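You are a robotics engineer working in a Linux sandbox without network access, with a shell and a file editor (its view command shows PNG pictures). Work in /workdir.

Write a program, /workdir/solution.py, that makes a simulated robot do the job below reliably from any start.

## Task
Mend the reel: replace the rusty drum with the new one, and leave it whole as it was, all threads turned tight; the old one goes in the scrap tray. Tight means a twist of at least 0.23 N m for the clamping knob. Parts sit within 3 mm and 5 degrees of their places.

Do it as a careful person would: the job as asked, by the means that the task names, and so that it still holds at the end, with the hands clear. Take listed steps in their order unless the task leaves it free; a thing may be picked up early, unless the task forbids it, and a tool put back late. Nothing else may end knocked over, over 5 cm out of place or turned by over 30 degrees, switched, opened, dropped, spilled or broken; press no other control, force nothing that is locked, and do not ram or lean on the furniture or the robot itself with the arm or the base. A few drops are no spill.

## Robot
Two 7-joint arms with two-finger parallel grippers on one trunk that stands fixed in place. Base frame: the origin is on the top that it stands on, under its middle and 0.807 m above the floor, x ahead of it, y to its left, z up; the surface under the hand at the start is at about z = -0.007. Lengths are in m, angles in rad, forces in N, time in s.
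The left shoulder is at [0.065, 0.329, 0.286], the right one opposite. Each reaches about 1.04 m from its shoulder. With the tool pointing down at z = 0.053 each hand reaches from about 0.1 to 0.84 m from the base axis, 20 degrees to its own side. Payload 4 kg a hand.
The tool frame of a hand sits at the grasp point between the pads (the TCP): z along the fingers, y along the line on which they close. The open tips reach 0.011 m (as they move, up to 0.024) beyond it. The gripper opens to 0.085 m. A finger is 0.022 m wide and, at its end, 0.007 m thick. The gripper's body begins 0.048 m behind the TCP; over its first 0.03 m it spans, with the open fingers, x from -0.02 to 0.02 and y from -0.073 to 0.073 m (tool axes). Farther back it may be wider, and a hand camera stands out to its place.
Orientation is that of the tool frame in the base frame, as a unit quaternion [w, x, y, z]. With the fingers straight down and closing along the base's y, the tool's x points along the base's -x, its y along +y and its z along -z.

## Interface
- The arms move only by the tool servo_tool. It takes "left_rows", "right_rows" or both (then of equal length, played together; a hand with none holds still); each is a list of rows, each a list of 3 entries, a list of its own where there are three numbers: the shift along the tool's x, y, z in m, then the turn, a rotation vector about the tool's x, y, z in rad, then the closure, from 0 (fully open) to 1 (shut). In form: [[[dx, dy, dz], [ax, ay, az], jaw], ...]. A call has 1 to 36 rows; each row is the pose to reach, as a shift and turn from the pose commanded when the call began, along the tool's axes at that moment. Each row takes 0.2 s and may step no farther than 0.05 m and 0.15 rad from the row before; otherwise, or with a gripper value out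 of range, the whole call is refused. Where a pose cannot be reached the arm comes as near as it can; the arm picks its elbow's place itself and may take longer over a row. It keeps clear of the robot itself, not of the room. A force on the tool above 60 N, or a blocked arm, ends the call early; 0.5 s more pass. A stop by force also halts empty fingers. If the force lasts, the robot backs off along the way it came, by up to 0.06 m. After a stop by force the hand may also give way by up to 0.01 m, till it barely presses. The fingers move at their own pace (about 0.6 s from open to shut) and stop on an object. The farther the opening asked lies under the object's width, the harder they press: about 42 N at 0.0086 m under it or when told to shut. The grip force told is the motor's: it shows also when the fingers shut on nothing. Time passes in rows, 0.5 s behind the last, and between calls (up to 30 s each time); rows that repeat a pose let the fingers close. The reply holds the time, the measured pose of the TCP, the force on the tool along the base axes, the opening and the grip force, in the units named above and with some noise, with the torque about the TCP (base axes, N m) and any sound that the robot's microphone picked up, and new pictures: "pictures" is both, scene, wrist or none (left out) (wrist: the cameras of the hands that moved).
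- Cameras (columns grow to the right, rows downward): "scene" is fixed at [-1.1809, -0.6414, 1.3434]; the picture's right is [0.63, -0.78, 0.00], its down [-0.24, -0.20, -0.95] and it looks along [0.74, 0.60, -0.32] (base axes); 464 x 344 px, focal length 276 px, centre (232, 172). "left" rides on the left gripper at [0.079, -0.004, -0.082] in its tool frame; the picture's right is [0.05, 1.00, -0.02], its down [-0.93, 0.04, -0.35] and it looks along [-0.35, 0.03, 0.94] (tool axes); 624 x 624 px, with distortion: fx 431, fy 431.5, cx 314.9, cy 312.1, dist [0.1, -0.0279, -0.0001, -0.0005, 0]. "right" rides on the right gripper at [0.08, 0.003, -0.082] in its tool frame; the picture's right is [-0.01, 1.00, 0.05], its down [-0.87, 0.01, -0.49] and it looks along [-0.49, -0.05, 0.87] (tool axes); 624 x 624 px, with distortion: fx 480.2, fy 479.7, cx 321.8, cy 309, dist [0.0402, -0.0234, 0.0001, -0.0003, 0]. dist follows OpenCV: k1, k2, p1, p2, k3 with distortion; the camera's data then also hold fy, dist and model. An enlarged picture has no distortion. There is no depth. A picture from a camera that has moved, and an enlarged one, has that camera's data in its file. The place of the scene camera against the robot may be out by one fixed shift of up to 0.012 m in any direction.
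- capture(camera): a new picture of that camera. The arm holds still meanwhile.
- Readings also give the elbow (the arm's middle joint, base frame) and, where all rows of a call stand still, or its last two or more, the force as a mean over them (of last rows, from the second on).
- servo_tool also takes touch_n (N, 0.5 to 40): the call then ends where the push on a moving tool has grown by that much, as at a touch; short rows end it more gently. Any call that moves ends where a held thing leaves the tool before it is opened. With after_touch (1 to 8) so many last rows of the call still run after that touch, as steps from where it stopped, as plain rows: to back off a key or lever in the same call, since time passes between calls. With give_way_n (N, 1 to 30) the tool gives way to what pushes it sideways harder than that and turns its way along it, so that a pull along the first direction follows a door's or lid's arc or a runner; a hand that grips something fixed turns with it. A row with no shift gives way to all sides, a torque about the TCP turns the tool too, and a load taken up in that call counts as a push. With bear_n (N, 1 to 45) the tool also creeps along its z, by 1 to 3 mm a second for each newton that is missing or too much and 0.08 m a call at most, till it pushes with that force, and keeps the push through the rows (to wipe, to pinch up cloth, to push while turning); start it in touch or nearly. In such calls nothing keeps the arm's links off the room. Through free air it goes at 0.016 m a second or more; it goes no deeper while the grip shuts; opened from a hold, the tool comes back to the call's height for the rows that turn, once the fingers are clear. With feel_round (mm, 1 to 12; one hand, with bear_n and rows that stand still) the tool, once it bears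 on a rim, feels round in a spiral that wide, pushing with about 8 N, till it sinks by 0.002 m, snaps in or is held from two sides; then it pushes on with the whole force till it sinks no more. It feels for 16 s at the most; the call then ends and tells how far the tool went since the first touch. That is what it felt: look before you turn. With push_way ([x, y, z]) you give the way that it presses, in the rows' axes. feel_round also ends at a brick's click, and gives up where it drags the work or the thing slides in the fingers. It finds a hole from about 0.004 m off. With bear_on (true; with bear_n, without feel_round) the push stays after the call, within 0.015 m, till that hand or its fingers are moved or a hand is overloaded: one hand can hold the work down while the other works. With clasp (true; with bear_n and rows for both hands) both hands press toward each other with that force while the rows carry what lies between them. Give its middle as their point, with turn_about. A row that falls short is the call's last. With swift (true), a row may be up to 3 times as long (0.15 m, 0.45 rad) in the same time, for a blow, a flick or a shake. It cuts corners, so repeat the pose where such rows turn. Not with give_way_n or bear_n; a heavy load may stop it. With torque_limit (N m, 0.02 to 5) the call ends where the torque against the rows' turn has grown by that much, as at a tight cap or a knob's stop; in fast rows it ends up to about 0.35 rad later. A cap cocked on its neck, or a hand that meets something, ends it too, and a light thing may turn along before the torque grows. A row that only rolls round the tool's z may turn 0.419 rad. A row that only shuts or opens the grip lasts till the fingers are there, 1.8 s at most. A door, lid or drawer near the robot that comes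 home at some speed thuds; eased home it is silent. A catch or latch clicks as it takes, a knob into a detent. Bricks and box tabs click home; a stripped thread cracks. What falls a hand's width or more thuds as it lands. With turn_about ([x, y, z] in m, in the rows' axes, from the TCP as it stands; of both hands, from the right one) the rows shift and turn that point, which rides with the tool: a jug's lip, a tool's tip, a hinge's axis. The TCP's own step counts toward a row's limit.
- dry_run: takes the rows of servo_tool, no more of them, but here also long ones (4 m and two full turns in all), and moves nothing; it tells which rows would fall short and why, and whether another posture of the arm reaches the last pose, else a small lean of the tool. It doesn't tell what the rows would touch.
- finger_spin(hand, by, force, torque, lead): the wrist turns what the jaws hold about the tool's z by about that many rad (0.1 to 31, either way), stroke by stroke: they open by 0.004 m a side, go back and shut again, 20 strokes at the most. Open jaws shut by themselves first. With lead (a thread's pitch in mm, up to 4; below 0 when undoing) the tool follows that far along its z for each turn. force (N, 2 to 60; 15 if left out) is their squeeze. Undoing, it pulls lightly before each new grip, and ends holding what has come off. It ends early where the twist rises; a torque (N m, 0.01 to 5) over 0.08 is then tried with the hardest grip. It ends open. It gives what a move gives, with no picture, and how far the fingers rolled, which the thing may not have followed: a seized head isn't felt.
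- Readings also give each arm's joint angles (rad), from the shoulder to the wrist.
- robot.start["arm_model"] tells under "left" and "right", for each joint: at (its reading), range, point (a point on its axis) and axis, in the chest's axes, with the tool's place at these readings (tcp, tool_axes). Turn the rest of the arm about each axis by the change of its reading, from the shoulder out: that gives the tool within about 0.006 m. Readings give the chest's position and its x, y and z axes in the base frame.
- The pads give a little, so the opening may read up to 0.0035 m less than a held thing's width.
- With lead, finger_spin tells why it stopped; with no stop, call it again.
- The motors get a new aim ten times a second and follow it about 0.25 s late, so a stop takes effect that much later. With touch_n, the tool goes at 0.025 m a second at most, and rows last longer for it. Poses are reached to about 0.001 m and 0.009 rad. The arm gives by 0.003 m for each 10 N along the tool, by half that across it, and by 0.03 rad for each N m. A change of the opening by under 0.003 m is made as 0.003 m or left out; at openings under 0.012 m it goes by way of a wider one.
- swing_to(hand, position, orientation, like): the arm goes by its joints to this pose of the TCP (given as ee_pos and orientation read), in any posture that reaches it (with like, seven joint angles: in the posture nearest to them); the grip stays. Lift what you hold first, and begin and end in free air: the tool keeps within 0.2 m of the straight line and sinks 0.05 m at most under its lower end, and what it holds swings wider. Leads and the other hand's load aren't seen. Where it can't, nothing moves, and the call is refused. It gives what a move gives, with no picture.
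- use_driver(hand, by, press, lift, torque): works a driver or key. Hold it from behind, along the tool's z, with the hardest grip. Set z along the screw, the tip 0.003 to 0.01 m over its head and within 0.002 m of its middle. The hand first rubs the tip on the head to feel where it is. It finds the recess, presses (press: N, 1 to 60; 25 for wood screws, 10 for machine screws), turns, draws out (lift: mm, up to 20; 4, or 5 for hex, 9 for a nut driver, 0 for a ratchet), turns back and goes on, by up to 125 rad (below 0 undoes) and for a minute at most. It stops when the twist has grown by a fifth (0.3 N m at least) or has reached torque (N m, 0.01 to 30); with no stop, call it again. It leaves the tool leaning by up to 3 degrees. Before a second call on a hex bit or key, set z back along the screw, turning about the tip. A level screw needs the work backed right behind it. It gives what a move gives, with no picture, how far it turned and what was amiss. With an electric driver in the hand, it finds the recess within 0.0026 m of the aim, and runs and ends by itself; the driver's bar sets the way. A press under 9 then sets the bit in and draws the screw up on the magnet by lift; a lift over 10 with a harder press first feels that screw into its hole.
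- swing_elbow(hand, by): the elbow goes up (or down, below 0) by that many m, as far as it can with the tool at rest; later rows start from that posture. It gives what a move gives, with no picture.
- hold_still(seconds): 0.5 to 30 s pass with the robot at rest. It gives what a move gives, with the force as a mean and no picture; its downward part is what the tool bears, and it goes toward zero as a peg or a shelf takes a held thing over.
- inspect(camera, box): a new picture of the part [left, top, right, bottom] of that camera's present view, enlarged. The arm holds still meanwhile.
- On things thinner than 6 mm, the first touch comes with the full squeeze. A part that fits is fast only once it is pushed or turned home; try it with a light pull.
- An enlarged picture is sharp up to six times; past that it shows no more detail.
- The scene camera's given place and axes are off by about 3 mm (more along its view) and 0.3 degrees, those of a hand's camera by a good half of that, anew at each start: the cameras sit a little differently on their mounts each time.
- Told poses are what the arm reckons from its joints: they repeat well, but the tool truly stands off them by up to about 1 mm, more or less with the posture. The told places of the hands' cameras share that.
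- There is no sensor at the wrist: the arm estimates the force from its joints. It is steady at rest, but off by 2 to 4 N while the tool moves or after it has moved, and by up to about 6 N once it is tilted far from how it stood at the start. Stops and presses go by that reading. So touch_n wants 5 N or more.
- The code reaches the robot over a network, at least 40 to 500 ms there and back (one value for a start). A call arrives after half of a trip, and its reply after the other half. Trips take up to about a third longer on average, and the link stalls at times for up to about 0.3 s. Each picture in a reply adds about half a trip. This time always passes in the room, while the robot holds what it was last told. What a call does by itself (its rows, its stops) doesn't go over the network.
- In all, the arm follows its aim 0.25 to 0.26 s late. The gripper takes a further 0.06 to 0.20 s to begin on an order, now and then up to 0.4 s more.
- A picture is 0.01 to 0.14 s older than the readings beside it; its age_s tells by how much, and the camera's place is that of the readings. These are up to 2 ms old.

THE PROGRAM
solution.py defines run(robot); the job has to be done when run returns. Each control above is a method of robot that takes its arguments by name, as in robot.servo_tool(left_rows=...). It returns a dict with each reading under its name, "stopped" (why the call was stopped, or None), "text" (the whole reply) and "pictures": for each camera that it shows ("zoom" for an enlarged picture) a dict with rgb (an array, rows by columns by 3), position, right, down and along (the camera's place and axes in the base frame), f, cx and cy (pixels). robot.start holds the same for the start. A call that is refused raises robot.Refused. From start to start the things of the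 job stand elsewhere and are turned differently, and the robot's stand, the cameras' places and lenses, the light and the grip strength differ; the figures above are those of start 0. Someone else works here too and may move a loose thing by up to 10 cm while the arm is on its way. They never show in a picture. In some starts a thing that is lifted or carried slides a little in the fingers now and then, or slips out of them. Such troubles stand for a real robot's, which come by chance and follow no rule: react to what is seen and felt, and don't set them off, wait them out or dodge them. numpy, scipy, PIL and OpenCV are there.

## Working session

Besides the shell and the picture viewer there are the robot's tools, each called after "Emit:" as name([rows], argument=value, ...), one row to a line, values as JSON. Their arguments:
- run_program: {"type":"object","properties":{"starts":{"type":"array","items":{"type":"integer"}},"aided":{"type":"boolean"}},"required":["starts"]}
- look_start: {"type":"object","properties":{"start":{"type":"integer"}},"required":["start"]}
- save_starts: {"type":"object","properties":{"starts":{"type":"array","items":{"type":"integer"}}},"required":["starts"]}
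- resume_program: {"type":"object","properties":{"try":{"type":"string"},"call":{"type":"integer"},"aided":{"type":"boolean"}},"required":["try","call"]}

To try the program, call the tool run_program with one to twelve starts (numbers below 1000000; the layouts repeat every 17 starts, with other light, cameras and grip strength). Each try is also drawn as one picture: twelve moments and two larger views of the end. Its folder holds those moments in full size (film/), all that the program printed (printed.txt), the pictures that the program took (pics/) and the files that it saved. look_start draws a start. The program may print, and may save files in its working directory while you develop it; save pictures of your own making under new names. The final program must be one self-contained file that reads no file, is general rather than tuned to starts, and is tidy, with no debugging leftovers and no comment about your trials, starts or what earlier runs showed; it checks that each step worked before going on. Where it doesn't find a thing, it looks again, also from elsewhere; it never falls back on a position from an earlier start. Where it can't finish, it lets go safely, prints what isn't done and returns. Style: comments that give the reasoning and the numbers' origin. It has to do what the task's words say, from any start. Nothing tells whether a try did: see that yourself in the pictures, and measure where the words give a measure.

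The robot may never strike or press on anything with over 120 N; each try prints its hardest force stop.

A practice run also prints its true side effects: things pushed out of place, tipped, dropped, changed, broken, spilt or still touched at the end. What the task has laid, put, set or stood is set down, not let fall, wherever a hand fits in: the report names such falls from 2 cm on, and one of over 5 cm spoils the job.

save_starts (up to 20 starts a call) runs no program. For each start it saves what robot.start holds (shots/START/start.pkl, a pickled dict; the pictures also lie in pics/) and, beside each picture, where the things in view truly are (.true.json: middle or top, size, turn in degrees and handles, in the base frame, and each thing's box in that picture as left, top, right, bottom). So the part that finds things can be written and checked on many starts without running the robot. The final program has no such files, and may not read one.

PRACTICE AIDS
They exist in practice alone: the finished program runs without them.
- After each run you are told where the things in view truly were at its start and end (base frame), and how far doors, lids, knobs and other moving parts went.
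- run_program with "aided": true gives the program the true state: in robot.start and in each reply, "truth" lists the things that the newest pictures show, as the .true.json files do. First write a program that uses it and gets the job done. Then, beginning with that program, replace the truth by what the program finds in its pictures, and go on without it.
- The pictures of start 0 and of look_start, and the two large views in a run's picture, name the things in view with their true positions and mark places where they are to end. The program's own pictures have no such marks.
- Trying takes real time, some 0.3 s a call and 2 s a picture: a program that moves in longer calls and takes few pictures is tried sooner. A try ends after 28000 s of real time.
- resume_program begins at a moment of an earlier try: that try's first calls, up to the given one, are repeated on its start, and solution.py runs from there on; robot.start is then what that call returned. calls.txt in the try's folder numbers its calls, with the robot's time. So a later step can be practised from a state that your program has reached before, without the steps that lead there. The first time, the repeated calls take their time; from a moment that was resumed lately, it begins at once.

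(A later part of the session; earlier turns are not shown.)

```bash
cd /workdir; cat dev/src/f_handle.py
```

```text
# ---------------------------------------------------------------- moving parts

# Near its own shoulder and far from it an arm reaches the bench only with the hand tilted.
TILTS = (0, 0.2, -0.2, 0.35, -0.35, 0.5, -0.5)
# A toppled knob is gripped with the hand leaning one way and set down with it leaning the other way, a
# quarter turn at a time: by STEEP with the camera on top, and by the rest with it just clear of the bench.
# Where there is no room for that, the knob is first carried elsewhere as it lies.
STEEP = 0.9
RIGHTING = (*(STEEP + count * QUARTER for count in (-2, -1, 0, 1)),
            *(tilt + count * QUARTER for tilt in TILTS for count in (-1, 1, 2)))
# A part's foot is lined up just over the axle's end, and again over the posts' pins and the step
# under the thread, where the play is down to half a millimetre.
STEPS = (AXLE_TOP + 0.003, 0.0565)
# A part this near to its height is home; on the pins' ends the plate would lie 2.7 mm too high.
SEATED = 0.0019
REEL_DOUBT = [0.004, 0.004, 0.005, 0, 0, 0.02, 0.015]
Grip = collections.namedtuple("Grip", "ease name arm heading tilt")


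def lie_after(tilt):
    """How far from upright a part gripped with this tilt has to be set down: by none, one or two quarter turns."""
    return QUARTER * np.ceil((abs(tilt) - STEEP - 0.01) / QUARTER)


class Handler(Bench):
    """Looks for things, picks parts up and puts them down."""

    def __init__(self, robot):
        super().__init__(robot)
        self.worker = self.grip = self.hand = None
        self.views, self.blocked = [], []
        self.changes = {arm: itertools.cycle((0, 0.2, -0.2)) for arm in self.arms}

    def other(self, arm):
        return self.arms[arm is self.arms[0]]

    def rise(self, arm):
        if arm.pos[2] < self.top + HOVER - 0.005:
            arm.line(self.at_height(arm.pos, HOVER), step=0.01)

    def park(self, arm):
        self.rise(arm)
        arm.fold()

    def hover(self, arm, pos, rot):
        self.park(self.other(arm))
        self.rise(arm)
        arm.travel(self.at_height(pos, HOVER), rot)

    # ---- looking

    def look_around(self, arm):
        """Pictures of this arm's half of the bench from high up, each time from somewhat other places."""
        self.park(arm)
        self.park(self.other(arm))
        views, change = [], next(self.changes[arm])
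        for outward, tilt in ((-1.15, 0.3), (-0.6, 0.6), (-0.3, 0.3), (0.4, 0.3), (1.15, 0.3)):
            arm.swing(*arm.lookout(outward + change * (abs(outward) < 1), tilt + change / 2))
            views.append(arm.look())
        return views

    def survey(self):
        for arm in self.arms:
            arm.line(np.array([LANE, arm.pos[1], 0.27]))
        for arm in self.arms:
            self.park(arm)
        for _ in range(3):
            self.views = [view for arm in self.arms for view in self.look_around(arm)]
            if self.read_survey(self.views):
                return
        raise Trouble("the reel, the new drum on its board and the scrap tray were not all found")

    def hunt(self, name, view):
        """Find a thing that is not where it was: in this view, from near by, from high up, with the other arm."""
        arm, views = view.arm, [view]
        pos, rot = self.at_height(arm.pos, HOVER), arm.rot
        # In one picture alone, clutter passes for the thing more easily.
        if self.search(name, views, 1.4 * SEEN):
            return
        self.rise(arm)
        for shift in ([0.08, 0, 0], [0.03, 0.08, 0], [0.03, -0.08, 0], [-0.08, 0, 0]):
            place = self.at_height(pos + rot @ shift, HOVER + 0.03)
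            if self.ease(arm, place, rot, arm.opening) > 0:
                arm.line(place, rot)
                views.append(arm.look())
        if not (self.search(name, views) or self.search(name, self.look_around(arm))
                or self.search(name, self.look_around(self.other(arm)))):
            raise Trouble(f"the {name} is not to be seen")

    def check(self, name, view):
        """Bring a thing's place up to date. If it has gone, find it; the step then starts anew."""
        if name in self.stack():
            self.check("frame", view)
        if not self.refit(name, [view]):
            self.hunt(name, view)
            raise Trouble(f"the {name} was not where it had been")

    def appoint_worker(self):
        """Choose the arm that works on the reel, where the hand has to stand upright, and true its camera."""
        axle = self.things["frame"].pos

        def merit(arm):
            rot = facing(bearing(axle - arm.shoulder))
            ease = min([arm.reach(self.at_height(axle, height), rot) for height in (0.025, HOVER)]
                       + [self.grips(arm, "plate", self.seat("plate"), 0)[0][0]])
            if arm is self.worker and ease > 0:
                return np.inf
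            return ease - 0.3 * np.linalg.norm(self.things["new drum"].pos - arm.shoulder)

        arm = max(self.arms, key=merit)
        if arm is not self.worker:
            self.calibrate(arm)
            self.worker = arm

    def measure_reel(self, arm, rot):
        """Two pictures of the reel, 6 cm apart with the hand turned this way, and the reel as they show it."""
        frame, views = self.things["frame"], []
        aside = 0.03 * level(bearing(frame.pos - arm.shoulder) + QUARTER)
        for shift in (aside, -aside):
            pos = self.at_height(frame.pos, HOVER)
            self.hover(arm, pos + shift * (self.ease(arm, pos + shift, rot, arm.opening) > 0), rot)
            views.append(arm.look())
        # From high up, a lower and larger reel looks much the same.
        reel = best_match(fit(self.reel().changed(np.r_[rise * UP, 0, 0, 0, 0]), views, REEL_DOUBT, (), (30, 16, 8, 3))
                          for rise in (0, -0.008, 0.008))
        if reel.match < SEEN:
            self.hunt("frame", views[-1])
            raise Trouble("the frame was not where it had been")
        self.set_frame(reel)
        self.refit("knob", views)
        return views, reel

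    def calibrate(self, arm):
        """Measure the frame, and how the camera sits on the hand, from two sides and by touch.

        The holes have half a millimetre of play on the axle, a third of the camera's given error.
        """
        knob = self.seat("knob")
        rots = [knob.rot @ facing(heading) for ease, heading in self.grips(arm, "knob", knob, 0) if ease > 0]
        if len(rots) < 2:
            raise Trouble("no hand has room over the reel")
        rots = min(itertools.combinations(rots, 2), key=lambda pair: np.round(pair[0][:, 0] @ pair[1][:, 0], 2))
        arm.opening = 0.06
        (views, first), (more, reel) = [self.measure_reel(arm, rot) for rot in rots]
        # What the camera is off turns with the hand, and so the two sides disagree.
        shift = np.r_[np.linalg.solve((rots[0] - rots[1])[:2, :2], (reel.pos - first.pos)[:2]), 0]
        if np.linalg.norm(shift) > 0.007:
            raise Trouble("the frame has moved while it was measured")
        arm.mount_error[:3] += shift
        self.set_frame(reel.changed(np.r_[rots[1] @ shift, 0, 0, 0, 0]))
        reel = fit(self.reel(), views + more, REEL_DOUBT + [0.002, 0.002, 0] + [0.003] * 3, (), (6, 4, 3))
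        arm.mount_error += reel.mount_change
        self.set_frame(reel)
        self.refit("knob", views + more)
        # Upright views cannot tell the camera's height on the hand; shut fingers on the knob can.
        seen = self.things["knob"].world(KNOB_TOP * UP) + tip_reach(0) * UP
        arm.opening = 0
        self.hover(arm, seen, arm.rot)
        arm.line(seen + 0.008 * UP)
        if not (arm.feel(seen - 0.012 * UP, step=0.001) and arm.feel(seen - 0.012 * UP, step=0.001)):
            raise Trouble("the knob was not felt where it was seen")
        error = arm.pos[2] - seen[2]
        arm.mount_error[2] -= error
        self.set_frame(reel.changed(np.r_[error * UP, 0, 0, 0, 0]))
        self.rise(arm)
        # The other camera needs less; its pictures of the reel from high up do for it.
        reel = fit(self.reel(), [view for view in self.views if view.arm is not arm],
                   [0.0003] * 2 + [0] * 5 + [0.002] * 3 + [0.003] * 3)
        self.other(arm).mount_error += reel.mount_change * (reel.match > SEEN)

    # ---- picking up and putting down

    def target(self, name, goal):
        """Where a part is to lie: on the frame, in the tray or, the plate, on the knob."""
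        base = self.things[goal]
        if goal == "frame":
            return self.seat(name, THREAD_START if name == "knob" else None)
        if goal == "tray":
            return Body(PARTS[name].shape, base.world(0.004 * UP), base.rot, self.scale)
        return Body(PLATE, base.world(KNOB_TOP * UP), base.rot, self.scale)

    def plan(self, name, goal):
        """The best grip for a part; one that also reaches the goal, if there is such."""
        def rated(arm, tilt):
            ease, heading = next((grip for grip in self.grips(arm, name, self.things[name], tilt)
                                  if all(abs(wrap(grip[1] - way, np.pi)) > 0.6 for way in self.blocked)), (-1, 0))
            if ease <= 0:
                return Grip(ease, name, arm, heading, tilt)
            if tilt in RIGHTING:
                there = lie_after(tilt) < self.things[name].tilt - 0.5
            elif goal != "tray" and arm is not self.worker:
                there = 0
            else:
                there = 1 if goal == "bench" else self.grips(arm, name, self.target(name, goal), tilt)[0][0]
            ease = min(ease, there) + 2 if there > 0 else ease
            return Grip(ease + 0.8 * max(0, 0.5 - abs(tilt)) + 0.3 * (arm is self.worker), name, arm, heading, tilt)

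        best = rated(self.worker, 0)
        if best.ease < 3.3:
            tilts = TILTS + RIGHTING if name == "knob" and self.things[name].tilt > 0.5 else TILTS
            best = max((rated(arm, tilt) for arm in self.arms for tilt in tilts), key=lambda grip: grip.ease)
        if best.ease <= 0:
            self.blocked = []
            raise Cramped(f"no hand has room to grip the {name}")
        return best

    def pick(self, grip):
        name, arm, width = grip.name, grip.arm, PARTS[grip.name].width * self.scale
        arm.opening = self.open_for(name)
        self.hover(arm, *self.grip_pose(name, self.things[name], grip.heading, grip.tilt))
        self.check(name, arm.look())
        pos, rot = self.grip_pose(name, self.things[name], grip.heading, grip.tilt)
        arm.line(self.at_height(pos, HOVER), rot)
        squeeze = 0.01
        if arm.feel(pos, step=0.005) and arm.feel(pos):
            tips = self.things[name].local(arm.pos + tip_reach(arm.opening) * rot[:, 2])[2]
            if tips > PARTS[name].highest + 0.011 * abs(np.sin(grip.tilt)):
                self.blocked.append(grip.heading)
                raise Trouble(f"a finger met something beside the {name}")
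            # The tips come down as they shut. A plate that lies flat would jump out of a hard pinch.
            arm.line(arm.pos + (tip_reach(width) - tip_reach(arm.opening)) * UP)
            squeeze = 0.003 if name == "plate" else squeeze
        arm.grip(width - squeeze)
        if abs(arm.width - width) > 0.004:
            raise Trouble(f"the fingers shut to {arm.width:.3f} m, not on the {name}")
        self.grip, self.hand, self.blocked = grip, Body(None, arm.pos, arm.rot), []
        if self.on_axle(name) and not self.comes_off(arm):
            self.grip = None
            raise Trouble(f"the {name} takes the reel along")
        self.rise(arm)

    def comes_off(self, arm):
        """Lift what is gripped on the axle a little; if the whole reel hangs on it, go back down.

        A part weighs under 2 N and the reel about 14 N, under which the arm gives by 4 mm.
        """
        arm.line(arm.pos + 0.004 * UP, step=0.002)
        free = arm.force[2] > -6
        if not free:
            arm.line(arm.pos - 0.004 * UP, step=0.002)
        return free

    def watch(self, name):
        """Take a picture and see in it how the held part sits now; gives it and whether that could be seen."""
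        view = self.grip.arm.look()
        held, self.hand = self.things[name].carried(self.hand, view.hand), view.hand
        # Between flat pads a part can only slide down and swing about the line on which they close.
        for slide, swing in itertools.product((0, 0.006), (0, 0.2, -0.2)):
            moved = self.hand.changed(np.r_[-slide * UP, swing * self.hand.rot[:, 1], 0])
            self.things[name] = held.carried(self.hand, moved)
            if view.arm.width < PARTS[name].width * self.scale - 0.006:
                raise Slipped(f"the {name} is no longer between the fingers")
            if self.refit(name, [view], slack=0.002):
                return view, True
        self.things[name] = held
        return view, False

    def pose_for(self, name, target):
        """The tool's pose that brings the held part to the target."""
        hand = self.hand.carried(self.things[name], target)
        return hand.pos, hand.rot

    def put(self, goal):
        """Set the held part down at its goal or, if this grip cannot, on the bench; tell whether that will do."""
        _, name, arm, heading, tilt = self.grip
        ways, lie = [(-1, 0)], lie_after(tilt)
        if goal == "tray" or goal != "bench" and arm is self.worker and tilt in TILTS:
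            ways = self.grips(arm, name, self.target(name, goal), tilt)
        place = goal if ways[0][0] > 0 else "bench"
        if place == "bench":
            taker = self.worker if goal != "tray" else self.other(arm)
            for then in (taker, self.other(taker)):
                spot = self.free_spot(name, [(arm, tilt), (then, STEEP + lie - QUARTER if lie else 0)], lie)
                if spot:
                    break
            else:
                raise Trouble(f"there is no room on the bench for the {name}")
            ways = self.grips(arm, name, spot, tilt)
        # The plate and the spool go back the same way round as they came off.
        same = place == "frame" and name in ("plate", "spool")
        spin = heading if same and any(ease > 0 and way == heading for ease, way in ways) else ways[0][1]

        def target():
            body = spot if place == "bench" else self.target(name, place)
            return body.changed(np.r_[0, 0, 0, (spin - heading) * body.rot[:, 2], 0])

        pos, rot = self.pose_for(name, target())
        # The plate would hide the knob under it, so the hand first stops to one side.
        aside = max((side * 0.06 * rot[:, 1] * (place == "knob") for side in (1, -1)), key=lambda shift: (
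            arm.reach(self.at_height(pos + shift, HOVER), rot) > 0, -abs(pos[0] + shift[0] - LANE)))
        self.hover(arm, pos + aside, rot)
        for tries in range(4):
            view, seen = self.watch(name)
            short = self.things[name].pos[2] - target().pos[2]
            if -0.006 < short < (SEATED if place == "frame" else 0.005 if seen else 0.02):
                self.release(name, place)
                return not lie and goal in (place, "knob")
            if tries == (3 if place == "frame" else 1):
                break
            if place in ("frame", "knob") and not (seen and self.things[name].tilt < 0.25):
                raise Askew(f"the {name} no longer sits square in the fingers")
            if place != "bench":
                self.check(place, view)
            pos, rot = self.pose_for(name, target())
            if place != "frame":
                self.lower(arm, pos, rot, short, [0.03])
                continue
            self.lower(arm, pos, rot, short, [self.seat(name, step).pos[2] - target().pos[2] for step in STEPS])
            # A part that has stopped short stands on an edge; a small spiral finds the way past it.
            if arm.pos[2] - pos[2] > SEATED:
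                arm.press(8, feel_round=1.5 + tries)
        if place == "bench":
            self.taken |= np.linalg.norm(self.grid - spot.pos, axis=2) < 0.04
        raise Askew(f"the {name} stopped {1000 * short:.0f} mm over its place")

    def lower(self, arm, pos, rot, height, halts):
        """Come down from this height over a pose until something is felt, lining up anew at each halt."""
        arm.line(pos + (height + 0.0015) * UP, rot)
        for halt in [halt for halt in halts if 0 < halt < height] or [height + 0.0015]:
            if arm.feel(pos + halt * UP, step=0.005):
                return
            arm.settle(pos + halt * UP, rot)
        arm.feel(pos - 0.008 * UP)

    def release(self, name, place):
        """Let go and look: on the frame a part has to sit within the 3 mm and 5 degrees allowed."""
        arm, self.grip = self.grip.arm, None
        arm.grip(self.open_for(name))
        self.rise(arm)
        view = arm.look()
        if place == "frame" and not self.on_axle(name):
            self.check("frame", view)
        self.check(name, view)
        part = self.things[name]
        if place == "frame" and not (self.on_axle(name) and part.tilt < 0.07
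                                     and part.pos[2] - self.target(name, place).pos[2] < SEATED + 0.0005):
            raise Trouble(f"the {name} does not sit in its place")

    def move(self, name, goal):
        """Bring a part to its goal, by as many grips as that takes."""
        trouble, setbacks = None, 0
        for _ in range(12):
            try:
                if trouble:
                    self.recover(name, trouble)
                trouble = None
                # After many setbacks, something else may have been taken for the part.
                if setbacks >= 4 and not self.grip and not self.on_axle(name):
                    setbacks = 0
                    self.search(name, [view for arm in self.arms for view in self.look_around(arm)])
                if not self.grip:
                    self.appoint_worker()
                    self.pick(self.plan(name, goal))
                if self.put(goal):
                    return
            except Trouble as error:
                print(f"{error}; trying again")
                trouble, setbacks = error, setbacks + 1
        raise Trouble(f"the {name} could not be brought to the {goal}")

    def recover(self, name, trouble):
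        """Get the hands up; then find a part that has slipped, lay down one held badly or free a cramped one."""
        dropper = self.grip.arm if self.grip and isinstance(trouble, Slipped) else None
        if dropper:
            self.grip = None
        for arm in self.arms:
            if not self.grip and arm.pos[2] < self.top + HOVER + 0.05:
                arm.grip(self.open_for(name))
            self.rise(arm)
        if dropper:
            view = dropper.look()
            self.hunt(name, view)
            # What falls may knock its neighbours aside.
            for other in [other for other in PARTS if other != name and not self.on_axle(other)]:
                body = self.things[other]
                if (np.linalg.norm(body.pos - self.things[name].pos) < 0.15
                        and view.shows(body.world(body.shape.points), self.screens(other)).mean() > 0.6):
                    self.check(other, view)
        elif self.grip and isinstance(trouble, Askew):
            self.put("bench")
        elif isinstance(trouble, Cramped) and not self.on_axle(name):
            self.drag(name)

    def drag(self, name):
        """Draw a part 4 cm toward the open, with a corner of the shut fingers in the mouth of its bore."""
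        part, others = self.things[name], [Body(FEET, np.zeros(3), np.eye(3)), *self.bodies(name)]
        edges, mouth = part.world(part.shape.points), part.world(part.shape.points[:, 2].max() * UP)

        def room(shift):
            return sum(min(body.shape.distance(body.local(edges + share * shift)).min() for body in others)
                       for share in (0.25, 0.5, 1))

        def ease(arm, pos, rot):
            return min(self.ease(arm, place, rot, 0, (name,)) for end in (pos, pos + shift)
                       for place in (end + 0.005 * UP, self.at_height(end, HOVER)))

        shift = max((0.04 * level(way) for way in np.radians(range(0, 360, 15))), key=room)
        arm, pos, rot = max(((arm, *touch_pose(mouth, bearing(shift) + aside, lean, roll))
                             for lean in (0.4, 0.7) for aside in np.radians((0, 45, -45, 90, -90, 135, -135, 180))
                             for roll in np.radians((45, -45, 135, -135)) for arm in self.arms),
                            key=lambda touch: min(ease(*touch), 0.7))
        if ease(arm, pos, rot) <= 0:
            raise Trouble(f"no finger reaches the {name}")
        arm.opening = 0
        self.hover(arm, pos, rot)
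        arm.feel(pos + 0.002 * UP, step=0.005)
        arm.press(10)
        arm.press(10, shift)
        self.rise(arm)
        arm.grip(self.open_for(name))
        self.hunt(name, arm.look())
```

```bash
cd /workdir; ls runs/036_start73 runs/036_start73/pics | head -80; cut -c1-200 runs/036_start73/printed.txt | head -40; wc runs/036_start73/dbg.txt; cat dev/tumble.py; cat dev/hook.py
```

```text
runs/036_start73:
calls.txt
dbg.txt
film
film.png
log.pkl
pics
printed.txt
solution.py
states.pkl

runs/036_start73/pics:
000_left.json
000_left.png
000_right.json
000_right.png
000_scene.json
000_scene.png
013_left.json
013_left.png
015_left.json
015_left.png
018_left.json
018_left.png
020_left.json
020_left.png
023_left.json
023_left.png
026_right.json
026_right.png
028_right.json
028_right.png
031_right.json
031_right.png
033_right.json
033_right.png
036_right.json
036_right.png
040_right.json
040_right.png
042_right.json
042_right.png
047_right.json
047_right.png
049_right.json
049_right.png
062_left.json
062_left.png
070_right.json
070_right.png
175_right.json
175_right.png
186_right.json
186_right.png
194_right.json
194_right.png
201_right.json
201_right.png
204_right.json
204_right.png
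206_right.json
206_right.png
218_right.json
218_right.png
224_left.json
224_left.png
226_left.json
226_left.png
229_left.json
229_left.png
231_left.json
231_left.png
241_left.json
241_left.png
250_left.json
250_left.png
257_left.json
257_left.png
265_left.json
265_left.png
DROP
lies [ 151. -138.    9.] 179
the fingers shut to 0.020 m, not on the knob; trying again
the fingers shut to 0.020 m, not on the knob; trying again
the fingers shut to 0.020 m, not on the knob; trying again
the fingers shut to 0.020 m, not on the knob; trying again
the fingers shut to 0.020 m, not on the knob; trying again
the fingers shut to 0.020 m, not on the knob; trying again
the fingers shut to 0.020 m, not on the knob; trying again
the fingers shut to 0.020 m, not on the knob; trying again
the fingers shut to 0.020 m, not on the knob; trying again
the fingers shut to 0.020 m, not on the knob; trying again
the fingers shut to 0.020 m, not on the knob; trying again
the fingers shut to 0.020 m, not on the knob; trying again
FAIL the knob could not be brought to the bench
calls 346 pictures 59
  97 1710 8298 runs/036_start73/dbg.txt


# ---- dev only: lets the knob tumble, to try the righting
def run(robot):
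    job = Job(robot); dice = np.random.default_rng(int(np.asarray(robot.start['pictures']['left']['rgb']).sum()))
    job.survey(); job.move("knob", "bench")
    for k in range(4):
        try:
            g = job.plan("knob", "frame")
            if g.arm is not job.worker:
                job.pick(g); job.put("frame"); g = job.plan("knob", "frame")
            job.pick(g); arm = g.arm
            spot = job.free_spot("knob", [(arm, 0)], 0); tilt = dice.uniform(-1.15, -0.8)
            pos = job.at_height(spot.pos, HOVER)
            rot = max((facing(h, tilt) for h in np.radians([60, 75, 90, 105, 120, -60, -75, -90, -105, -120])), key=lambda r: min(job.ease(arm, pos, r, 0.03, ("knob",)), (abs(arm.posture(pos - 0.08 * UP, r)[0][5]) - 0.4) / 0.2) + 0.1 * dice.random())
            job.hover(arm, pos, rot)
            low = [h for h in np.arange(0.04, 0.131, 0.01) if job.ease(arm, job.at_height(pos, h), rot, 0.04, ("knob",)) > 0.3] + [0.13]
            arm.line(job.at_height(pos, max(low[0], dice.uniform(0.04, 0.09))))
            arm.grip(0.04); print('DROP')
            job.hover(arm, arm.pos, facing(bearing(arm.pos - arm.shoulder)))
            try: job.recover("knob", Slipped("x"))
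            except Trouble as e: print(e)
            print('lies', np.round(job.things['knob'].pos * 1000), round(np.degrees(job.things['knob'].tilt)))
            if job.things['knob'].tilt > 0.3:
                job.move("knob", "bench"); print('now', round(np.degrees(job.things['knob'].tilt)), robot.truth['clamping knob'].get('tilt'))
        except Trouble as e:
            print('FAIL', e); job.give_up(); return


# ================= development hook (not part of the final program)
import pickle as _pickle, traceback as _tb
class _Log:
    def __init__(s, robot): s._r = robot; s.start = robot.start; s.Refused = robot.Refused; s.log = []; s.n = 0; s.truth = {}; s._t(robot.start)
    def _t(s, r):
        t = r.get('truth') or []
        for x in t: s.truth[x['name']] = x
    def __getattr__(s, name):
        def call(**kw):
            s.n += 1
            try: r = getattr(s._r, name)(**kw)
            except Exception as e:
                D('REFUSED', name, e); raise
            s._t(r)
            d = {k: v for k, v in r.items() if k != 'pictures'}; d['call'] = (s.n, name, kw)
            d['pictures'] = {c: {k: v for k, v in p.items() if k != 'rgb'} for c, p in (r.get('pictures') or {}).items()}
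            s.log.append(d)
            ex = [l for l in r['text'].split('\n') if not l.startswith(('t:', 'left_', 'right_', 'chest', 'head', 'left joints', 'right joints', 'stops so', 'hardest press')) and "row's line" not in l and l.strip()]
            if ex and not d['pictures']: (D if any(w in ex[0] for w in ('torque grew', 'left the tool', 'touch')) else print)(f'  [{s.n}]', ex)
            return r
        return call
_run = run
def run(robot):
    global LOG
    LOG = _Log(robot)
    try: _run(LOG)
    except Exception: print(_tb.format_exc())
    finally:
        _pickle.dump(LOG.log, open('log.pkl', 'wb')); print('calls', LOG.n, 'pictures', sum(len(d['pictures']) for d in LOG.log))

import time as _time
_dbg = open('dbg.txt', 'w')
np.set_printoptions(precision=1, suppress=True, linewidth=200)
def D(*a): print(f'[{LOG.n} t={LOG.log[-1].get("t", 0) if LOG.log else 0:.0f}]', *a, file=_dbg, flush=True)
_print = print
def print(*a, **k):
    _print(*a, **k)
    if 'file' not in k: D('PRINT', *a)
_TN = {'frame': 'reel frame', 'knob': 'clamping knob', 'plate': 'side plate', 'spool': 'strap spool', 'new drum': 'new drum', 'rusty drum': 'rusty drum', 'tray': 'scrap tray'}
def _err(name, b):
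    t = {x['name']: x for x in LOG.log[-1].get('truth') or []}.get(_TN.get(name))
    if not t: return ''
    h = max(s[2] for s in b.shape.solids) / 2
    return f"TRUE err {1000 * (b.world(h * UP) - t['centre'])} tilt {t.get('tilt')}"
def _wrap(cls, name, after):
    f = getattr(cls, name)
    def g(self, *a, **k):
        before = dict(getattr(self, 'things', {})); t0 = _time.process_time()
        r = f(self, *a, **k); after(self, before, r, _time.process_time() - t0, *a, **k); return r
    setattr(cls, name, g)
STATES = []
def _state(s): return dict(n=LOG.n, things={k: (v.pos.copy(), v.rot.copy(), v.scale) for k, v in s.things.items()}, top=s.top, scale=s.scale, mount=[a.mount_error.copy() for a in s.arms], tint=[a.bench_tint for a in s.arms], worker=s.worker and s.worker.hand)
def _refit(s, before, r, dt, name, views, *a, **k):
    b = s.things.get(name)
    if b is None or name not in before: return D('found', name, r, b and f'{b.match:.2f}')
    st = _state(s); st['before'] = {k: (v.pos, v.rot, v.scale) for k, v in before.items()}; st['name'] = name; STATES.append(st); _pickle.dump((STATES, s.taken), open('states.pkl', 'wb'))
    D('  fit', name, 'ok' if r else 'FAILED', f'{b.match:.2f} d', 1000 * (b.pos - before[name].pos), f'dyaw {np.degrees(wrap(b.yaw - before[name].yaw)):.1f} tilt {np.degrees(b.tilt):.1f} h {1000 * (b.pos[2] - s.top) / s.scale:.1f}', _err(name, b))
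_wrap(Bench, 'refit', _refit); _wrap(Bench, 'search', _refit)
_wrap(Bench, 'read_survey', lambda s, b, r, dt, *a: D('survey', r, f'{dt:.0f}s'))
_wrap(Handler, 'calibrate', lambda s, b, r, dt, arm: D('calibrated', arm.hand, *[1000 * a.mount_error for a in s.arms], f'top {1000 * s.top:.1f} scale {s.scale:.3f}'))
_wrap(Handler, 'plan', lambda s, b, r, dt, *a: D('PLAN', *a, f'{r.ease:.2f} {r.arm.hand} {r.heading:.2f} tilt {r.tilt} {dt:.0f}s'))
_wrap(Handler, 'pick', lambda s, b, r, dt, g: (setattr(s, 'lastname', g.name), D('picked', g.name, g.arm.width)))
_wrap(Handler, 'put', lambda s, b, r, dt, *a: D('put', s.lastname, *a, r, np.round(s.things[s.lastname].pos * 1000)))
_wrap(Arm, 'feel', lambda s, b, r, dt, pos, **k: r and D('  touch', 1000 * (s.pos - pos), s.force))
_wrap(Job, 'plan_turning', lambda s, b, r, dt: D('turning', [round(float(x), 2) for x in r[1]], f'{dt:.0f}s'))
_wrap(Job, 'press_frame', lambda s, b, r, dt, h, p, sw: D('hold', 1000 * (h.pos - s.press_pose(*p)[0]), h.force, f'sw {sw:.2f} elbow', 1000 * np.array(h.reply[h.hand + '_elbow']), 1000 * h.posture(h.pos, h.rot, sw)[1]))
_wrap(Handler, 'comes_off', lambda s, b, r, dt, a: D('  comes_off', r, a.force))
_wrap(Job, 'stroke', lambda s, b, r, dt, *a, **k: D('  stroke', s.worker.reply['stopped'] and 'STOP', f'{r - a[0]:.2f} tq {LOG.log[-1][s.worker.hand + "_ft_torque"][2] - LOG.log[-2][s.worker.hand + "_ft_torque"][2]:.2f} w {1000 * s.worker.width:.1f} over {1000 * s.knob_over():.1f}', s.worker.force, 1000 * (s.worker.pos - s.knob_pose(0)[0]), f'H {s.worker.reply[s.other(s.worker).hand + "_force"][2]}'))
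_wrap(Handler, 'drag', lambda s, b, r, dt, name: print('dragged', name, 1000 * (s.things[name].pos - b[name].pos)))
```

```bash
cd /workdir; cat dev/src/e_bench.py
```

```text
# ---------------------------------------------------------------- what stands where

# How a part is gripped: across what width, with the fingertips how high over its foot, best and at
# most, and from how many sides; and how high its foot is on the frame.
Kind = collections.namedtuple("Kind", "shape width tips highest sides seat")
ROUND = 24
# The knob's foot is at most about this high on the frame where it rests on the start of its thread.
THREAD_START = 0.063
PARTS = {"knob": Kind(KNOB, 0.03, 0.004, 0.01, 8, 0.0548),
         "plate": Kind(PLATE, 0.0472, -0.007, 0.0015, 2, 0.052),
         "spool": Kind(SPOOL, 0.0286, 0.0228, 0.026, ROUND, 0.019),
         "rusty drum": Kind(DRUM, 0.0516, 0.0025, 0.007, ROUND, BASE_TOP),
         "new drum": Kind(DRUM, 0.0516, 0.0025, 0.007, ROUND, BASE_TOP)}
# The open jaws are this much wider than the part that they come for.
JAW_ROOM = 0.014
# From this height over the bench a hand's camera sees all of the reel, and a held part clears the axle.
HOVER = 0.13
# Right fits bear out half of the edges or more, chance fits on clutter about a third at most.
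SEEN = 0.42


class Bench:
    """What is known of the things on the bench, how to find them, and where a hand has room."""

    def __init__(self, robot):
        self.arms = [Arm(robot, "left"), Arm(robot, "right")]
        self.things = {}
        self.top, self.scale = -0.005, 1.0
        self.grid = level_grid((0.06, -0.7), (0.56, 0.72))
        self.taken = np.zeros(self.grid.shape[:2], bool)

    def bodies(self, *but):
        return [body for name, body in self.things.items() if name not in but]

    def screens(self, *but):
        """The things that can hide a part; the tray is hollow and the riser is out of the way."""
        return self.bodies("tray", "riser", *but)

    def at_height(self, pos, height):
        return np.r_[pos[:2], self.top + height]

    def seat(self, name, height=None):
        """A part as it sits on the frame."""
        frame, kind = self.things["frame"], PARTS[name]
        return Body(kind.shape, frame.world((height or kind.seat) * UP), frame.rot, self.scale)

    def on_axle(self, name):
        x, y, z = self.things["frame"].local(self.things[name].pos)
        return np.hypot(x, y) < 0.003 and z < AXLE_TOP - 0.002

    def stack(self):
        return [name for name in PARTS if name in self.things and self.on_axle(name)]

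    def reel(self):
        return joined(*(self.things[name] for name in ["frame", *self.stack()]))

    def note(self, name, body):
        """Remember where a thing is; the frame takes along what is on its axle."""
        for part in self.stack() if name == "frame" else ():
            self.things[part] = self.things[part].carried(self.things[name], body)
        self.things[name] = body

    # ---- finding

    def read_survey(self, views):
        """Find everything in pictures from high up; tell whether all of it was there."""
        strip = (self.grid[..., 0] < 0.36) & (np.abs(self.grid[..., 1]) < 0.55)
        for arm in self.arms:
            seen = [view.from_above(self.grid, self.top) for view in views if view.arm is arm]
            arm.bench_tint = np.median(np.concatenate([tints[shown & strip] for tints, shown in seen]), 0)
        self.things = {"frame": Body(FRAME, np.zeros(3), np.eye(3), self.scale)}
        self.things.update({name: self.seat(name) for name in ("rusty drum", "spool", "plate", "knob")})
        reel = best_match(body for scale in (0.95, 0.98, 1.01, 1.04, 1.07) for body in candidates(
            self.reel().shape, views, self.grid, self.top, scale, [0.003, 0.003, 0.005, 0, 0, 0.03, 0.02]))
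        if reel.match < SEEN:
            return False
        self.set_frame(reel)
        foreign = tint_field(views, self.grid, self.top, not_wood) >= 0
        self.taken = cv2.morphologyEx(foreign.astype(np.uint8), cv2.MORPH_OPEN, np.ones((5, 5))) > 0
        self.find_riser(views)
        return self.find_tray(views) and self.search("new drum", views) and self.find_board(views)

    def set_frame(self, frame):
        """Take a closer measurement of the frame, and with it of the bench's height and the parts' size."""
        stack, growth = self.stack(), frame.scale / self.scale
        self.top, self.scale = frame.pos[2], frame.scale
        self.note("frame", Body(FRAME, frame.pos, frame.rot, frame.scale))
        for name, body in self.things.items():
            if name in stack:
                body.pos, body.scale = frame.pos + growth * (body.pos - frame.pos), self.scale
            elif name == "new drum":
                body.pos, body.rot, body.scale = self.at_height(body.pos, BOARD_TOP), np.eye(3), self.scale
            elif name not in PARTS:
                body.pos[2] = self.top

    def find_riser(self, views):
        """The row of tall things at the back, by the foot of the leaflet: paper behind wood.

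        The leaflet is 0.42 m wide and stands 0.135 m up, 0.035 m behind its riser's front.
        """
        patch = level_grid((-0.025, -0.21), (0.026, 0.21)).reshape(-1, 3)
        back = level_grid((0.33, -0.55), (0.64, 0.55))
        paper = tint_field(views, back, self.top + 0.135, lambda tints: not_wood(tints) & (tints[..., 0] > -0.3))
        _, place, yaw = best_places(paper, back, patch, np.sign(patch[:, 0]), np.radians(range(-20, 21, 2)))[0]
        steps = Shape([(oblong(0.4, 2, 0.165), 0, 0.137), (oblong(0.4, 2, 0.2), 0, 0.2),
                       (oblong(0.4, 2, 0.24), 0, 0.4)], spacing=1)
        self.things["riser"] = Body(steps, self.at_height(place, 0), turn(yaw * UP))

    def find_tray(self, views, share=0.55):
        """The tray is the one red patch of its size; at least this share of it has to be in view."""
        patch = level_grid((-0.075, -0.065), (0.076, 0.066)).reshape(-1, 3)
        field = tint_field(views, self.grid, self.top + 0.02, red, self.screens())
        score, place, yaw = best_places(field, self.grid, patch, 1, np.radians(range(0, 180, 6)))[0]
        if score > share:
            self.things["tray"] = Body(TRAY, self.at_height(place, 0), turn(yaw * UP))
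        return score > share

    def find_board(self, views):
        drum = self.things["new drum"].pos
        board = best_match(candidates(BOARD, views, level_grid(drum - 0.3, drum + 0.3), self.top, self.scale,
                                      [0.003, 0.003, 0.003, 0, 0, 0.02, 0.01]))
        self.things["board"] = board
        return board.match > SEEN

    def rests(self, name, body, views):
        """Whether a fit lies on the bench or on something; pictures tell a distance to within 8 %."""
        edges = body.world(body.shape.points)
        gaps = [other.shape.distance(other.local(edges)).min() for other in self.bodies(name)]
        distance = min(np.linalg.norm(view.camera()[0] - body.pos) for view in views)
        return min(abs(edges[:, 2].min() - self.top), *gaps) < 0.08 * distance

    def has_colour(self, name, body, views):
        """Whether a fit has the part's colour: of the drums only the new one has a blue rim; the rest is grey."""
        outline, bottom, top = body.shape.solids[0]
        skin = (0.94 * outline, top) if body.shape is DRUM else (0.66 * outline, (bottom + top) / 2)
        points = body.world(Shape([], [skin]).points)
        tints = np.concatenate([view.tints_at(points, self.screens(name)) for view in views])
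        if not len(tints):
            return False
        light, redness, yellow = np.median(tints, 0)
        if body.shape is DRUM:
            return (yellow < -0.45) == (name == "new drum")
        return -0.35 < redness < 0 and (light < -0.25 or name != "knob")

    def refit(self, name, views, slack=0.003):
        """Fit a thing near where it is thought to be, and note it if it is there.

        One picture tells height and tilt less well than the rest, so these change only where
        that clearly fits better.
        """
        if name == "tray":
            return self.find_tray(views, 0.25)
        body, others = self.things[name], self.screens(name)
        spin = 0 if body.shape in (DRUM, SPOOL) else 0.05
        yaws = (-0.3, -0.15, 0, 0.15, 0.3) if body.shape is KNOB else (0,)
        shift = [slack, slack, 0]
        if name in self.stack():
            shift = [0.0002, 0.0002, 0.002] if name == "knob" else [0.0007, 0.0007, 0.0005]
        found = best_match(fit(body.changed(np.r_[0, 0, 0, yaw * UP, 0]), views, shift + [0, 0, spin], others)
                           for yaw in yaws)
        if body.shape is not FRAME:
            loose = best_match(fit(start, views, [slack, slack, slack, 0.06, 0.06, spin], others, reaches)
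                               for start, reaches in ((body, (30, 16, 8, 3)), (found, (8, 5, 3))))
            if loose.match > found.match + 0.06:
                found = loose
        # Over the frame, which is of the same steel, the plate's edges are faint.
        there = found.match > (0.75 * SEEN if name == "plate" else SEEN)
        if there:
            self.note(name, found)
        return there

    def search(self, name, views, least=SEEN):
        """Look all over the pictures for a thing, on the bench or on something, with at least this match."""
        if name == "tray":
            return self.find_tray(views)
        loose, riders = name in PARTS, () if name in PARTS else self.stack()
        shape = PARTS[name].shape if loose else self.reel().shape
        others, last = self.screens(name, *riders), self.things.get(name)
        doubt = [0.004, 0.004, 0.006 * loose, 0.08 * loose, 0.08 * loose, 0 if shape in (DRUM, SPOOL) else 0.1]
        found = [body for height in ((0.004, 0.025, 0.05) if loose else (0,))
                 for body in candidates(shape, views, self.grid, self.top + height, self.scale, doubt, others)]
        if loose:
            # A part that slips over the axle falls back onto it.
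            found += [fit(self.seat(name, height), views, [0.0007, 0.0007, *doubt[2:]], others)
                      for height in (None, THREAD_START)]
        if name == "knob":
            found += fallen_knobs(views, self.grid, self.top, self.scale, doubt, others)
        found = [body for body in found if body.match >= least
                 and (not loose or self.rests(name, body, views) and self.has_colour(name, body, views))]
        if found:
            # A fit that lies mostly hidden can agree well by chance.
            body = max(found, key=lambda body: body.match ** 2 * body.evidence)
            if last and abs(wrap(body.yaw - last.yaw)) > QUARTER:
                body.rot = body.rot @ turn(np.pi * UP)
            body.shape = shape if loose else FRAME
            self.note(name, body)
        return bool(found)

    # ---- room for the hands

    def ease(self, arm, pos, rot, opening, but=(), swivel=0.0):
        """How easy a pose is: under 0 it is out of reach or hits something, at 1 there is room to spare."""
        ease = min(1, arm.reach(pos, rot, swivel))
        if ease < 0:
            return ease
        hand, links = arm.cloud(pos, rot, opening, swivel)
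        # Only the fingers have to come close to things; the rest keeps 5 mm more away.
        spare = np.where((hand - pos) @ rot[:, 2] < -0.025, 0.005, 0)
        # The wall shelves begin 0.52 m up, at least 0.375 m ahead and at most 0.11 m before the leaflet.
        shelf_edge = [max(0.375, self.things["riser"].pos[0] - 0.11), 0.52]
        gaps = [(hand[:, 2] - self.top + 0.01 - 4 * spare).min(), FEET.distance(hand).min() - 0.012,
                FEET.distance(links[:18]).min() - LINK_RADIUS - 0.012,
                (np.linalg.norm(np.maximum(shelf_edge - links[:, ::2], 0), axis=1).min() - LINK_RADIUS) / 3]
        for body in self.bodies(*but):
            gaps += [(body.shape.distance(body.local(hand)) - spare).min(),
                     body.shape.distance(body.local(links)).min() - LINK_RADIUS]
        return min(ease, min(gaps) / 0.008)

    def open_for(self, name):
        return PARTS[name].width * self.scale + JAW_ROOM

    def grip_pose(self, name, body, heading, tilt):
        """The tool's pose for a grip on a part; heading and tilt count in the part's own axes."""
        kind = PARTS[name]
        rot = body.rot @ facing(heading, tilt)
        # The pads meet the part's axis 6 mm from their ends; tilted, their lower corners dip.
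        middle = body.world((kind.tips + 0.006) * UP) + 0.011 * abs(rot[2, 0]) * UP
        return middle - (tip_reach(kind.width * self.scale) - 0.006) * rot[:, 2], rot

    def grip_ease(self, arm, name, pos, rot):
        """The ease of a grip, and of the place above it that the hand comes from."""
        opening, but = self.open_for(name), (name, "board")
        # A steep lean with the camera on top takes up the wrist's roll; there the elbow may help.
        swivel = max((-0.45, 0.45), key=lambda way: arm.reach(pos, rot, way)) if rot[2, 0] > 0.7 else 0.0
        # The fingertips end just over whatever the part lies on, so they are tried a little higher.
        ease = self.ease(arm, pos + 0.005 * UP, rot, opening, but, swivel)
        if ease < 0:
            return ease
        over = self.at_height(pos, HOVER)
        if steep(rot):
            # Such a hand has to lean along the lane, and its wrist must not straighten on the way down.
            flex = min(abs(arm.posture(place, rot)[0][5]) for place in (pos, over))
            ease = min(ease, (0.62 - abs(rot[0, 2])) / 0.1, (flex - 0.3) / 0.2)
        return min(ease, arm.reach(pos, rot, swivel), self.ease(arm, over, rot, opening, but, swivel))

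    def grips(self, arm, name, body, tilt):
        """(ease, heading) of the grips on a part with this tilt, the best first; less roll breaks ties."""
        rated = []
        for heading in np.arange(PARTS[name].sides) * 2 * np.pi / PARTS[name].sides:
            pose = self.grip_pose(name, body, heading, tilt)
            ease = self.grip_ease(arm, name, *pose)
            rated.append((ease * (1 - 0.02 * abs(arm.posture(*pose)[0][6])), heading))
        return sorted(rated, reverse=True)

    def free_spot(self, name, users, lie):
        """A part, tipped by lie, where it can rest on the bare bench for each (arm, tilt) of users; or None."""
        cells = (self.grid + self.top * UP).reshape(-1, 3)
        room = cv2.distanceTransform((~self.taken).astype(np.uint8), cv2.DIST_L2, 5) * CELL
        for body in [Body(FEET, np.zeros(3), np.eye(3)), *self.bodies(name)]:
            room = np.minimum(room, body.shape.distance(body.local(cells)).reshape(room.shape))
        # The knob is to carry the plate, which is hard to pick off a bare top, so it needs the plate's room.
        long = name == "plate" or name == "knob" and not lie and self.on_axle("plate") and self.on_axle("rusty drum")
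        circles = [(-0.05, 0.034), (0, 0.04), (0.05, 0.034)] if long else [(0, 0.048 if name == "spool" else 0.04)]
        spots = self.grid[::4, ::4].reshape(-1, 3)
        frame, board = self.things["frame"].pos, self.things["board"].pos
        # Beyond the board stand desk things of unknown height.
        spots = spots[(spots - board) @ (frame - board) > 0]
        # Best is near the reel, but out of the way of a hand on it, and away from the robot's feet.
        merit = np.minimum(spots[:, 0] - 0.14, 0) / 0.1 - abs(np.linalg.norm(spots - frame, axis=1) - 0.15) / 0.6
        for arm, tilt in users:
            out = np.linalg.norm((spots - arm.shoulder)[:, :2], axis=1)
            inside = np.minimum(out - 0.25, 0.71 - out) + 0.15 * abs(tilt)
            merit += np.where(inside > 0, np.minimum(inside / 0.06, 0.5), -np.inf)
        yaws = np.radians(np.arange(0, 180, 15)) if long else [0.0]
        margins = np.array([np.min([self.cell_of(room, spots + along * level(yaw)) - radius
                                    for along, radius in circles], 0) for yaw in yaws])
        merits = np.where(margins > 0.002, merit + np.minimum(margins / 0.025, 1), -np.inf)
        best = (0, None)
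        for count in range(400):
            way, spot = np.unravel_index(merits.argmax(), merits.shape)
            if merits[way, spot] == -np.inf or best[0] > (0.5 if count < 25 else 0.1):
                break
            merits[:, np.linalg.norm(spots - spots[spot], axis=1) < 0.02] = -np.inf
            stand = Body(PARTS[name].shape, self.at_height(spots[spot], 0), turn(yaws[way] * UP), self.scale)
            for body in toppled(stand, lie) if lie else [stand]:
                uses = [(arm, name, body, tilt) for arm, tilt in users]
                if long and name == "knob":
                    uses.append((users[0][0], "plate", body.changed(np.r_[KNOB_TOP * UP, 0, 0, 0, 0]), 0))
                if all(self.grips(*use)[0][0] > best[0] for use in uses):
                    best = (min(self.grips(*use)[0][0] for use in uses), body)
        return best[1]

    def cell_of(self, field, places):
        cells = np.rint((places - self.grid[0, 0])[:, :2] / CELL).astype(int)
        return field[tuple(np.clip(cells, 0, np.array(field.shape) - 1).T)]
```

```bash
cd /workdir; cat dev/src/c_shapes.py
```

```text
# ---------------------------------------------------------------- shapes

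def ring(radius, x=0.0, y=0.0, sides=None):
    """A regular outline whose sides touch the circle, the first one square to x."""
    sides = sides or int(np.clip(radius / 0.0003, 16, 72))
    angles = (np.arange(sides) + 0.5) * 2 * np.pi / sides
    return [x, y] + radius / np.cos(np.pi / sides) * np.stack([np.cos(angles), np.sin(angles)], 1)


def oblong(length, width, x=0.0, y=0.0):
    return [x, y] + np.array([[1, 1], [-1, 1], [-1, -1], [1, -1]]) * [length / 2, width / 2]


class Shape:
    """Upright convex solids (outline, bottom, top) and marks (outline, height) on their faces."""

    def __init__(self, solids, marks=(), spacing=0.002):
        self.solids, self.marks, self.faces = solids, marks, []
        edges = []

        def edge(start, end, *sides):
            count = max(1, round(np.linalg.norm(end - start) / spacing))
            along = (end - start) / np.linalg.norm(end - start)
            edges.extend([start + (end - start) * (i + 0.5) / count, along, *(sides or (UP, -UP))]
                         for i in range(count))

        for outline, bottom, top in solids:
            sides = np.roll(outline, -1, 0) - outline
            normals = np.c_[sides[:, 1], -sides[:, 0], 0 * sides[:, 0]] / np.hypot(*sides.T)[:, None]
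            self.faces.append((np.r_[normals, [UP, -UP]], np.r_[(normals[:, :2] * outline).sum(1), top, -bottom]))
            for i, corner in enumerate(outline):
                edge(np.r_[corner, bottom], np.r_[corner, top], normals[i - 1], normals[i])
        rims = [(outline, height) for outline, *heights in solids for height in heights]
        for outline, height in rims + list(marks):
            for start, end in zip(outline, np.roll(outline, -1, 0)):
                edge(np.r_[start, height], np.r_[end, height])
        self.points, self.tangents, self.one_side, self.other_side = np.array(edges).transpose(1, 0, 2)

    def outlined(self, eye):
        """Which edge points draw a line: all rims, but upright edges only on the silhouette."""
        rays = eye - self.points
        return (rays * self.one_side).sum(1) * (rays * self.other_side).sum(1) < 0

    def hides(self, points, eye):
        """Which points have a solid between them and the eye, by clipping the rays face by face."""
        hidden = np.zeros(len(points), bool)
        for normals, offsets in self.faces:
            room = offsets - 0.0001 - points @ normals.T
            rate = (eye - points) @ normals.T + 1e-12
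            enter = np.where(rate < 0, room / rate, 0).max(1)
            hidden |= np.maximum(enter, 0) < np.where(rate > 0, room / rate, 1).min(1)
        return hidden

    def distance(self, points):
        """About how far each point is from the solids, taken to reach down to the ground."""
        return np.min([(points @ normals[:-1].T - offsets[:-1]).max(1) for normals, offsets in self.faces], 0)


class Body:
    """A shape with its pose and size; pos is the middle of its underside."""

    def __init__(self, shape, pos, rot, scale=1.0):
        self.shape, self.pos, self.rot, self.scale = shape, np.array(pos, float), rot, scale
        self.match, self.evidence, self.mount_change = 0.0, 0.0, np.zeros(6)

    @property
    def yaw(self):
        return bearing(self.rot[:, 0])

    @property
    def tilt(self):
        return np.arccos(np.clip(self.rot[2, 2], -1, 1))

    def world(self, points):
        return self.pos + self.scale * np.asarray(points) @ self.rot.T

    def local(self, points):
        return (points - self.pos) @ self.rot / self.scale

    def carried(self, before, after):
        """This body where it ends if it rides along with another."""
        spin = after.rot @ before.rot.T
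        return Body(self.shape, after.pos + spin @ (self.pos - before.pos), spin @ self.rot, self.scale)

    def changed(self, change):
        """This body shifted, turned and grown by seven numbers."""
        return Body(self.shape, self.pos + change[:3], turn(change[3:6]) @ self.rot, self.scale + change[6])


def joined(base, *others):
    """Upright bodies as one, in the axes of the first."""
    def placed(body, outline, *heights):
        points = base.local(body.world(np.c_[outline, np.zeros(len(outline))]))
        return points[:, :2], *(points[:, 2].mean() + heights)

    return Body(Shape([placed(body, *solid) for body in (base, *others) for solid in body.shape.solids],
                      [placed(body, *mark) for body in (base, *others) for mark in body.shape.marks]),
                base.pos, base.rot, base.scale)


def toppled(knob, angle):
    """An upright knob tipped by this angle over each of its eight flats, on the same spot."""
    for flat in range(8):
        body = knob.changed(np.r_[0, 0, 0, angle * level(knob.yaw + flat * EIGHTH), 0])
        points = body.world(body.shape.points)
        body.pos += knob.pos - np.r_[points[:, :2].mean(0), points[:, 2].min()]
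        yield body


@functools.lru_cache(None)
def hand_shape(opening):
    """The gripper in tool axes: pads, the links behind them, the housing, and last the camera."""
    tip, half = tip_reach(opening), opening / 2
    solids = []
    for side in (1, -1):
        solids += [(oblong(0.023, 0.009, y=side * (half + 0.004)), tip - 0.02, tip),
                   (oblong(0.023, 0.016, y=side * (half + 0.0075)), tip - 0.042, tip - 0.02),
                   (oblong(0.038, 0.03, y=side * (half + 0.015)), -0.08, tip - 0.042)]
    solids += [(oblong(0.04, min(0.13, 0.095 + opening)), -0.1, tip - 0.062), (oblong(0.022, 0.126), -0.1, tip - 0.078),
               (oblong(0.076, 0.086), -0.2, -0.07), (oblong(0.07, 0.05, x=0.07), -0.125, -0.072)]
    return Shape(solids, spacing=0.012)


# The parts, measured by fitting these models to close pictures of a reel with a 162 mm frame.
# All parts of a reel are larger or smaller by one factor, which is measured on the spot.
BASE_TOP, POST_TOP, AXLE_TOP, POST_X = 0.0035, 0.0518, 0.0694, 0.06125
KNOB_TOP, BOARD_TOP = 0.0172, 0.0075
FRAME = Shape(
    [(oblong(0.162, 0.0983), 0, BASE_TOP), (ring(0.00375), BASE_TOP, 0.0677)]
    + [(oblong(0.007, 0.0456, x), BASE_TOP, POST_TOP) for x in (-POST_X, POST_X)]
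    + [(ring(0.0029, x), POST_TOP, 0.0547) for x in (-POST_X, POST_X)],
    [(ring(0.0028), AXLE_TOP)] + [(ring(0.0027, x, y), BASE_TOP) for x, y in oblong(0.1473, 0.0805)])
DRUM = Shape([(ring(0.0258), 0, 0.0155)], [(ring(0.0226), 0.0155), (ring(0.0043), 0.0155)])
SPOOL = Shape([(ring(0.045), 0.0191, 0.021), (ring(0.042), 0.0019, 0.0191), (ring(0.045), 0, 0.0019),
               (ring(0.0143), 0.021, 0.0325)], [(ring(0.0043), 0.0325)])
PLATE = Shape([(oblong(0.141, 0.0472), 0, 0.003)],
              [(ring(0.0047), 0.003), (ring(0.0036, -POST_X), 0.003), (ring(0.0036, POST_X), 0.003)])
KNOB = Shape([(ring(0.015, sides=8), 0.0057, KNOB_TOP), (ring(0.008), 0, 0.0057)],
             [(ring(0.0041), KNOB_TOP), (ring(0.0041), 0)], 0.001)
BOARD = Shape([(oblong(0.238, 0.2), 0, 0.0075)], spacing=0.004)
TRAY = Shape([(oblong(0.15, 0.13), 0, 0.003)] + [(oblong(0.006, 0.13, x=x), 0, 0.03) for x in (-0.072, 0.072)]
             + [(oblong(0.15, 0.006, y=y), 0, 0.03) for y in (-0.062, 0.062)], spacing=1)
# The arms' feet and the mast between them.
FEET = Shape([(ring(0.055, 0.06, y, 12), -0.1, 0.35) for y in (-0.33, 0.33)]
             + [(ring(0.065, sides=12), -0.1, 1.0)], spacing=1)
```

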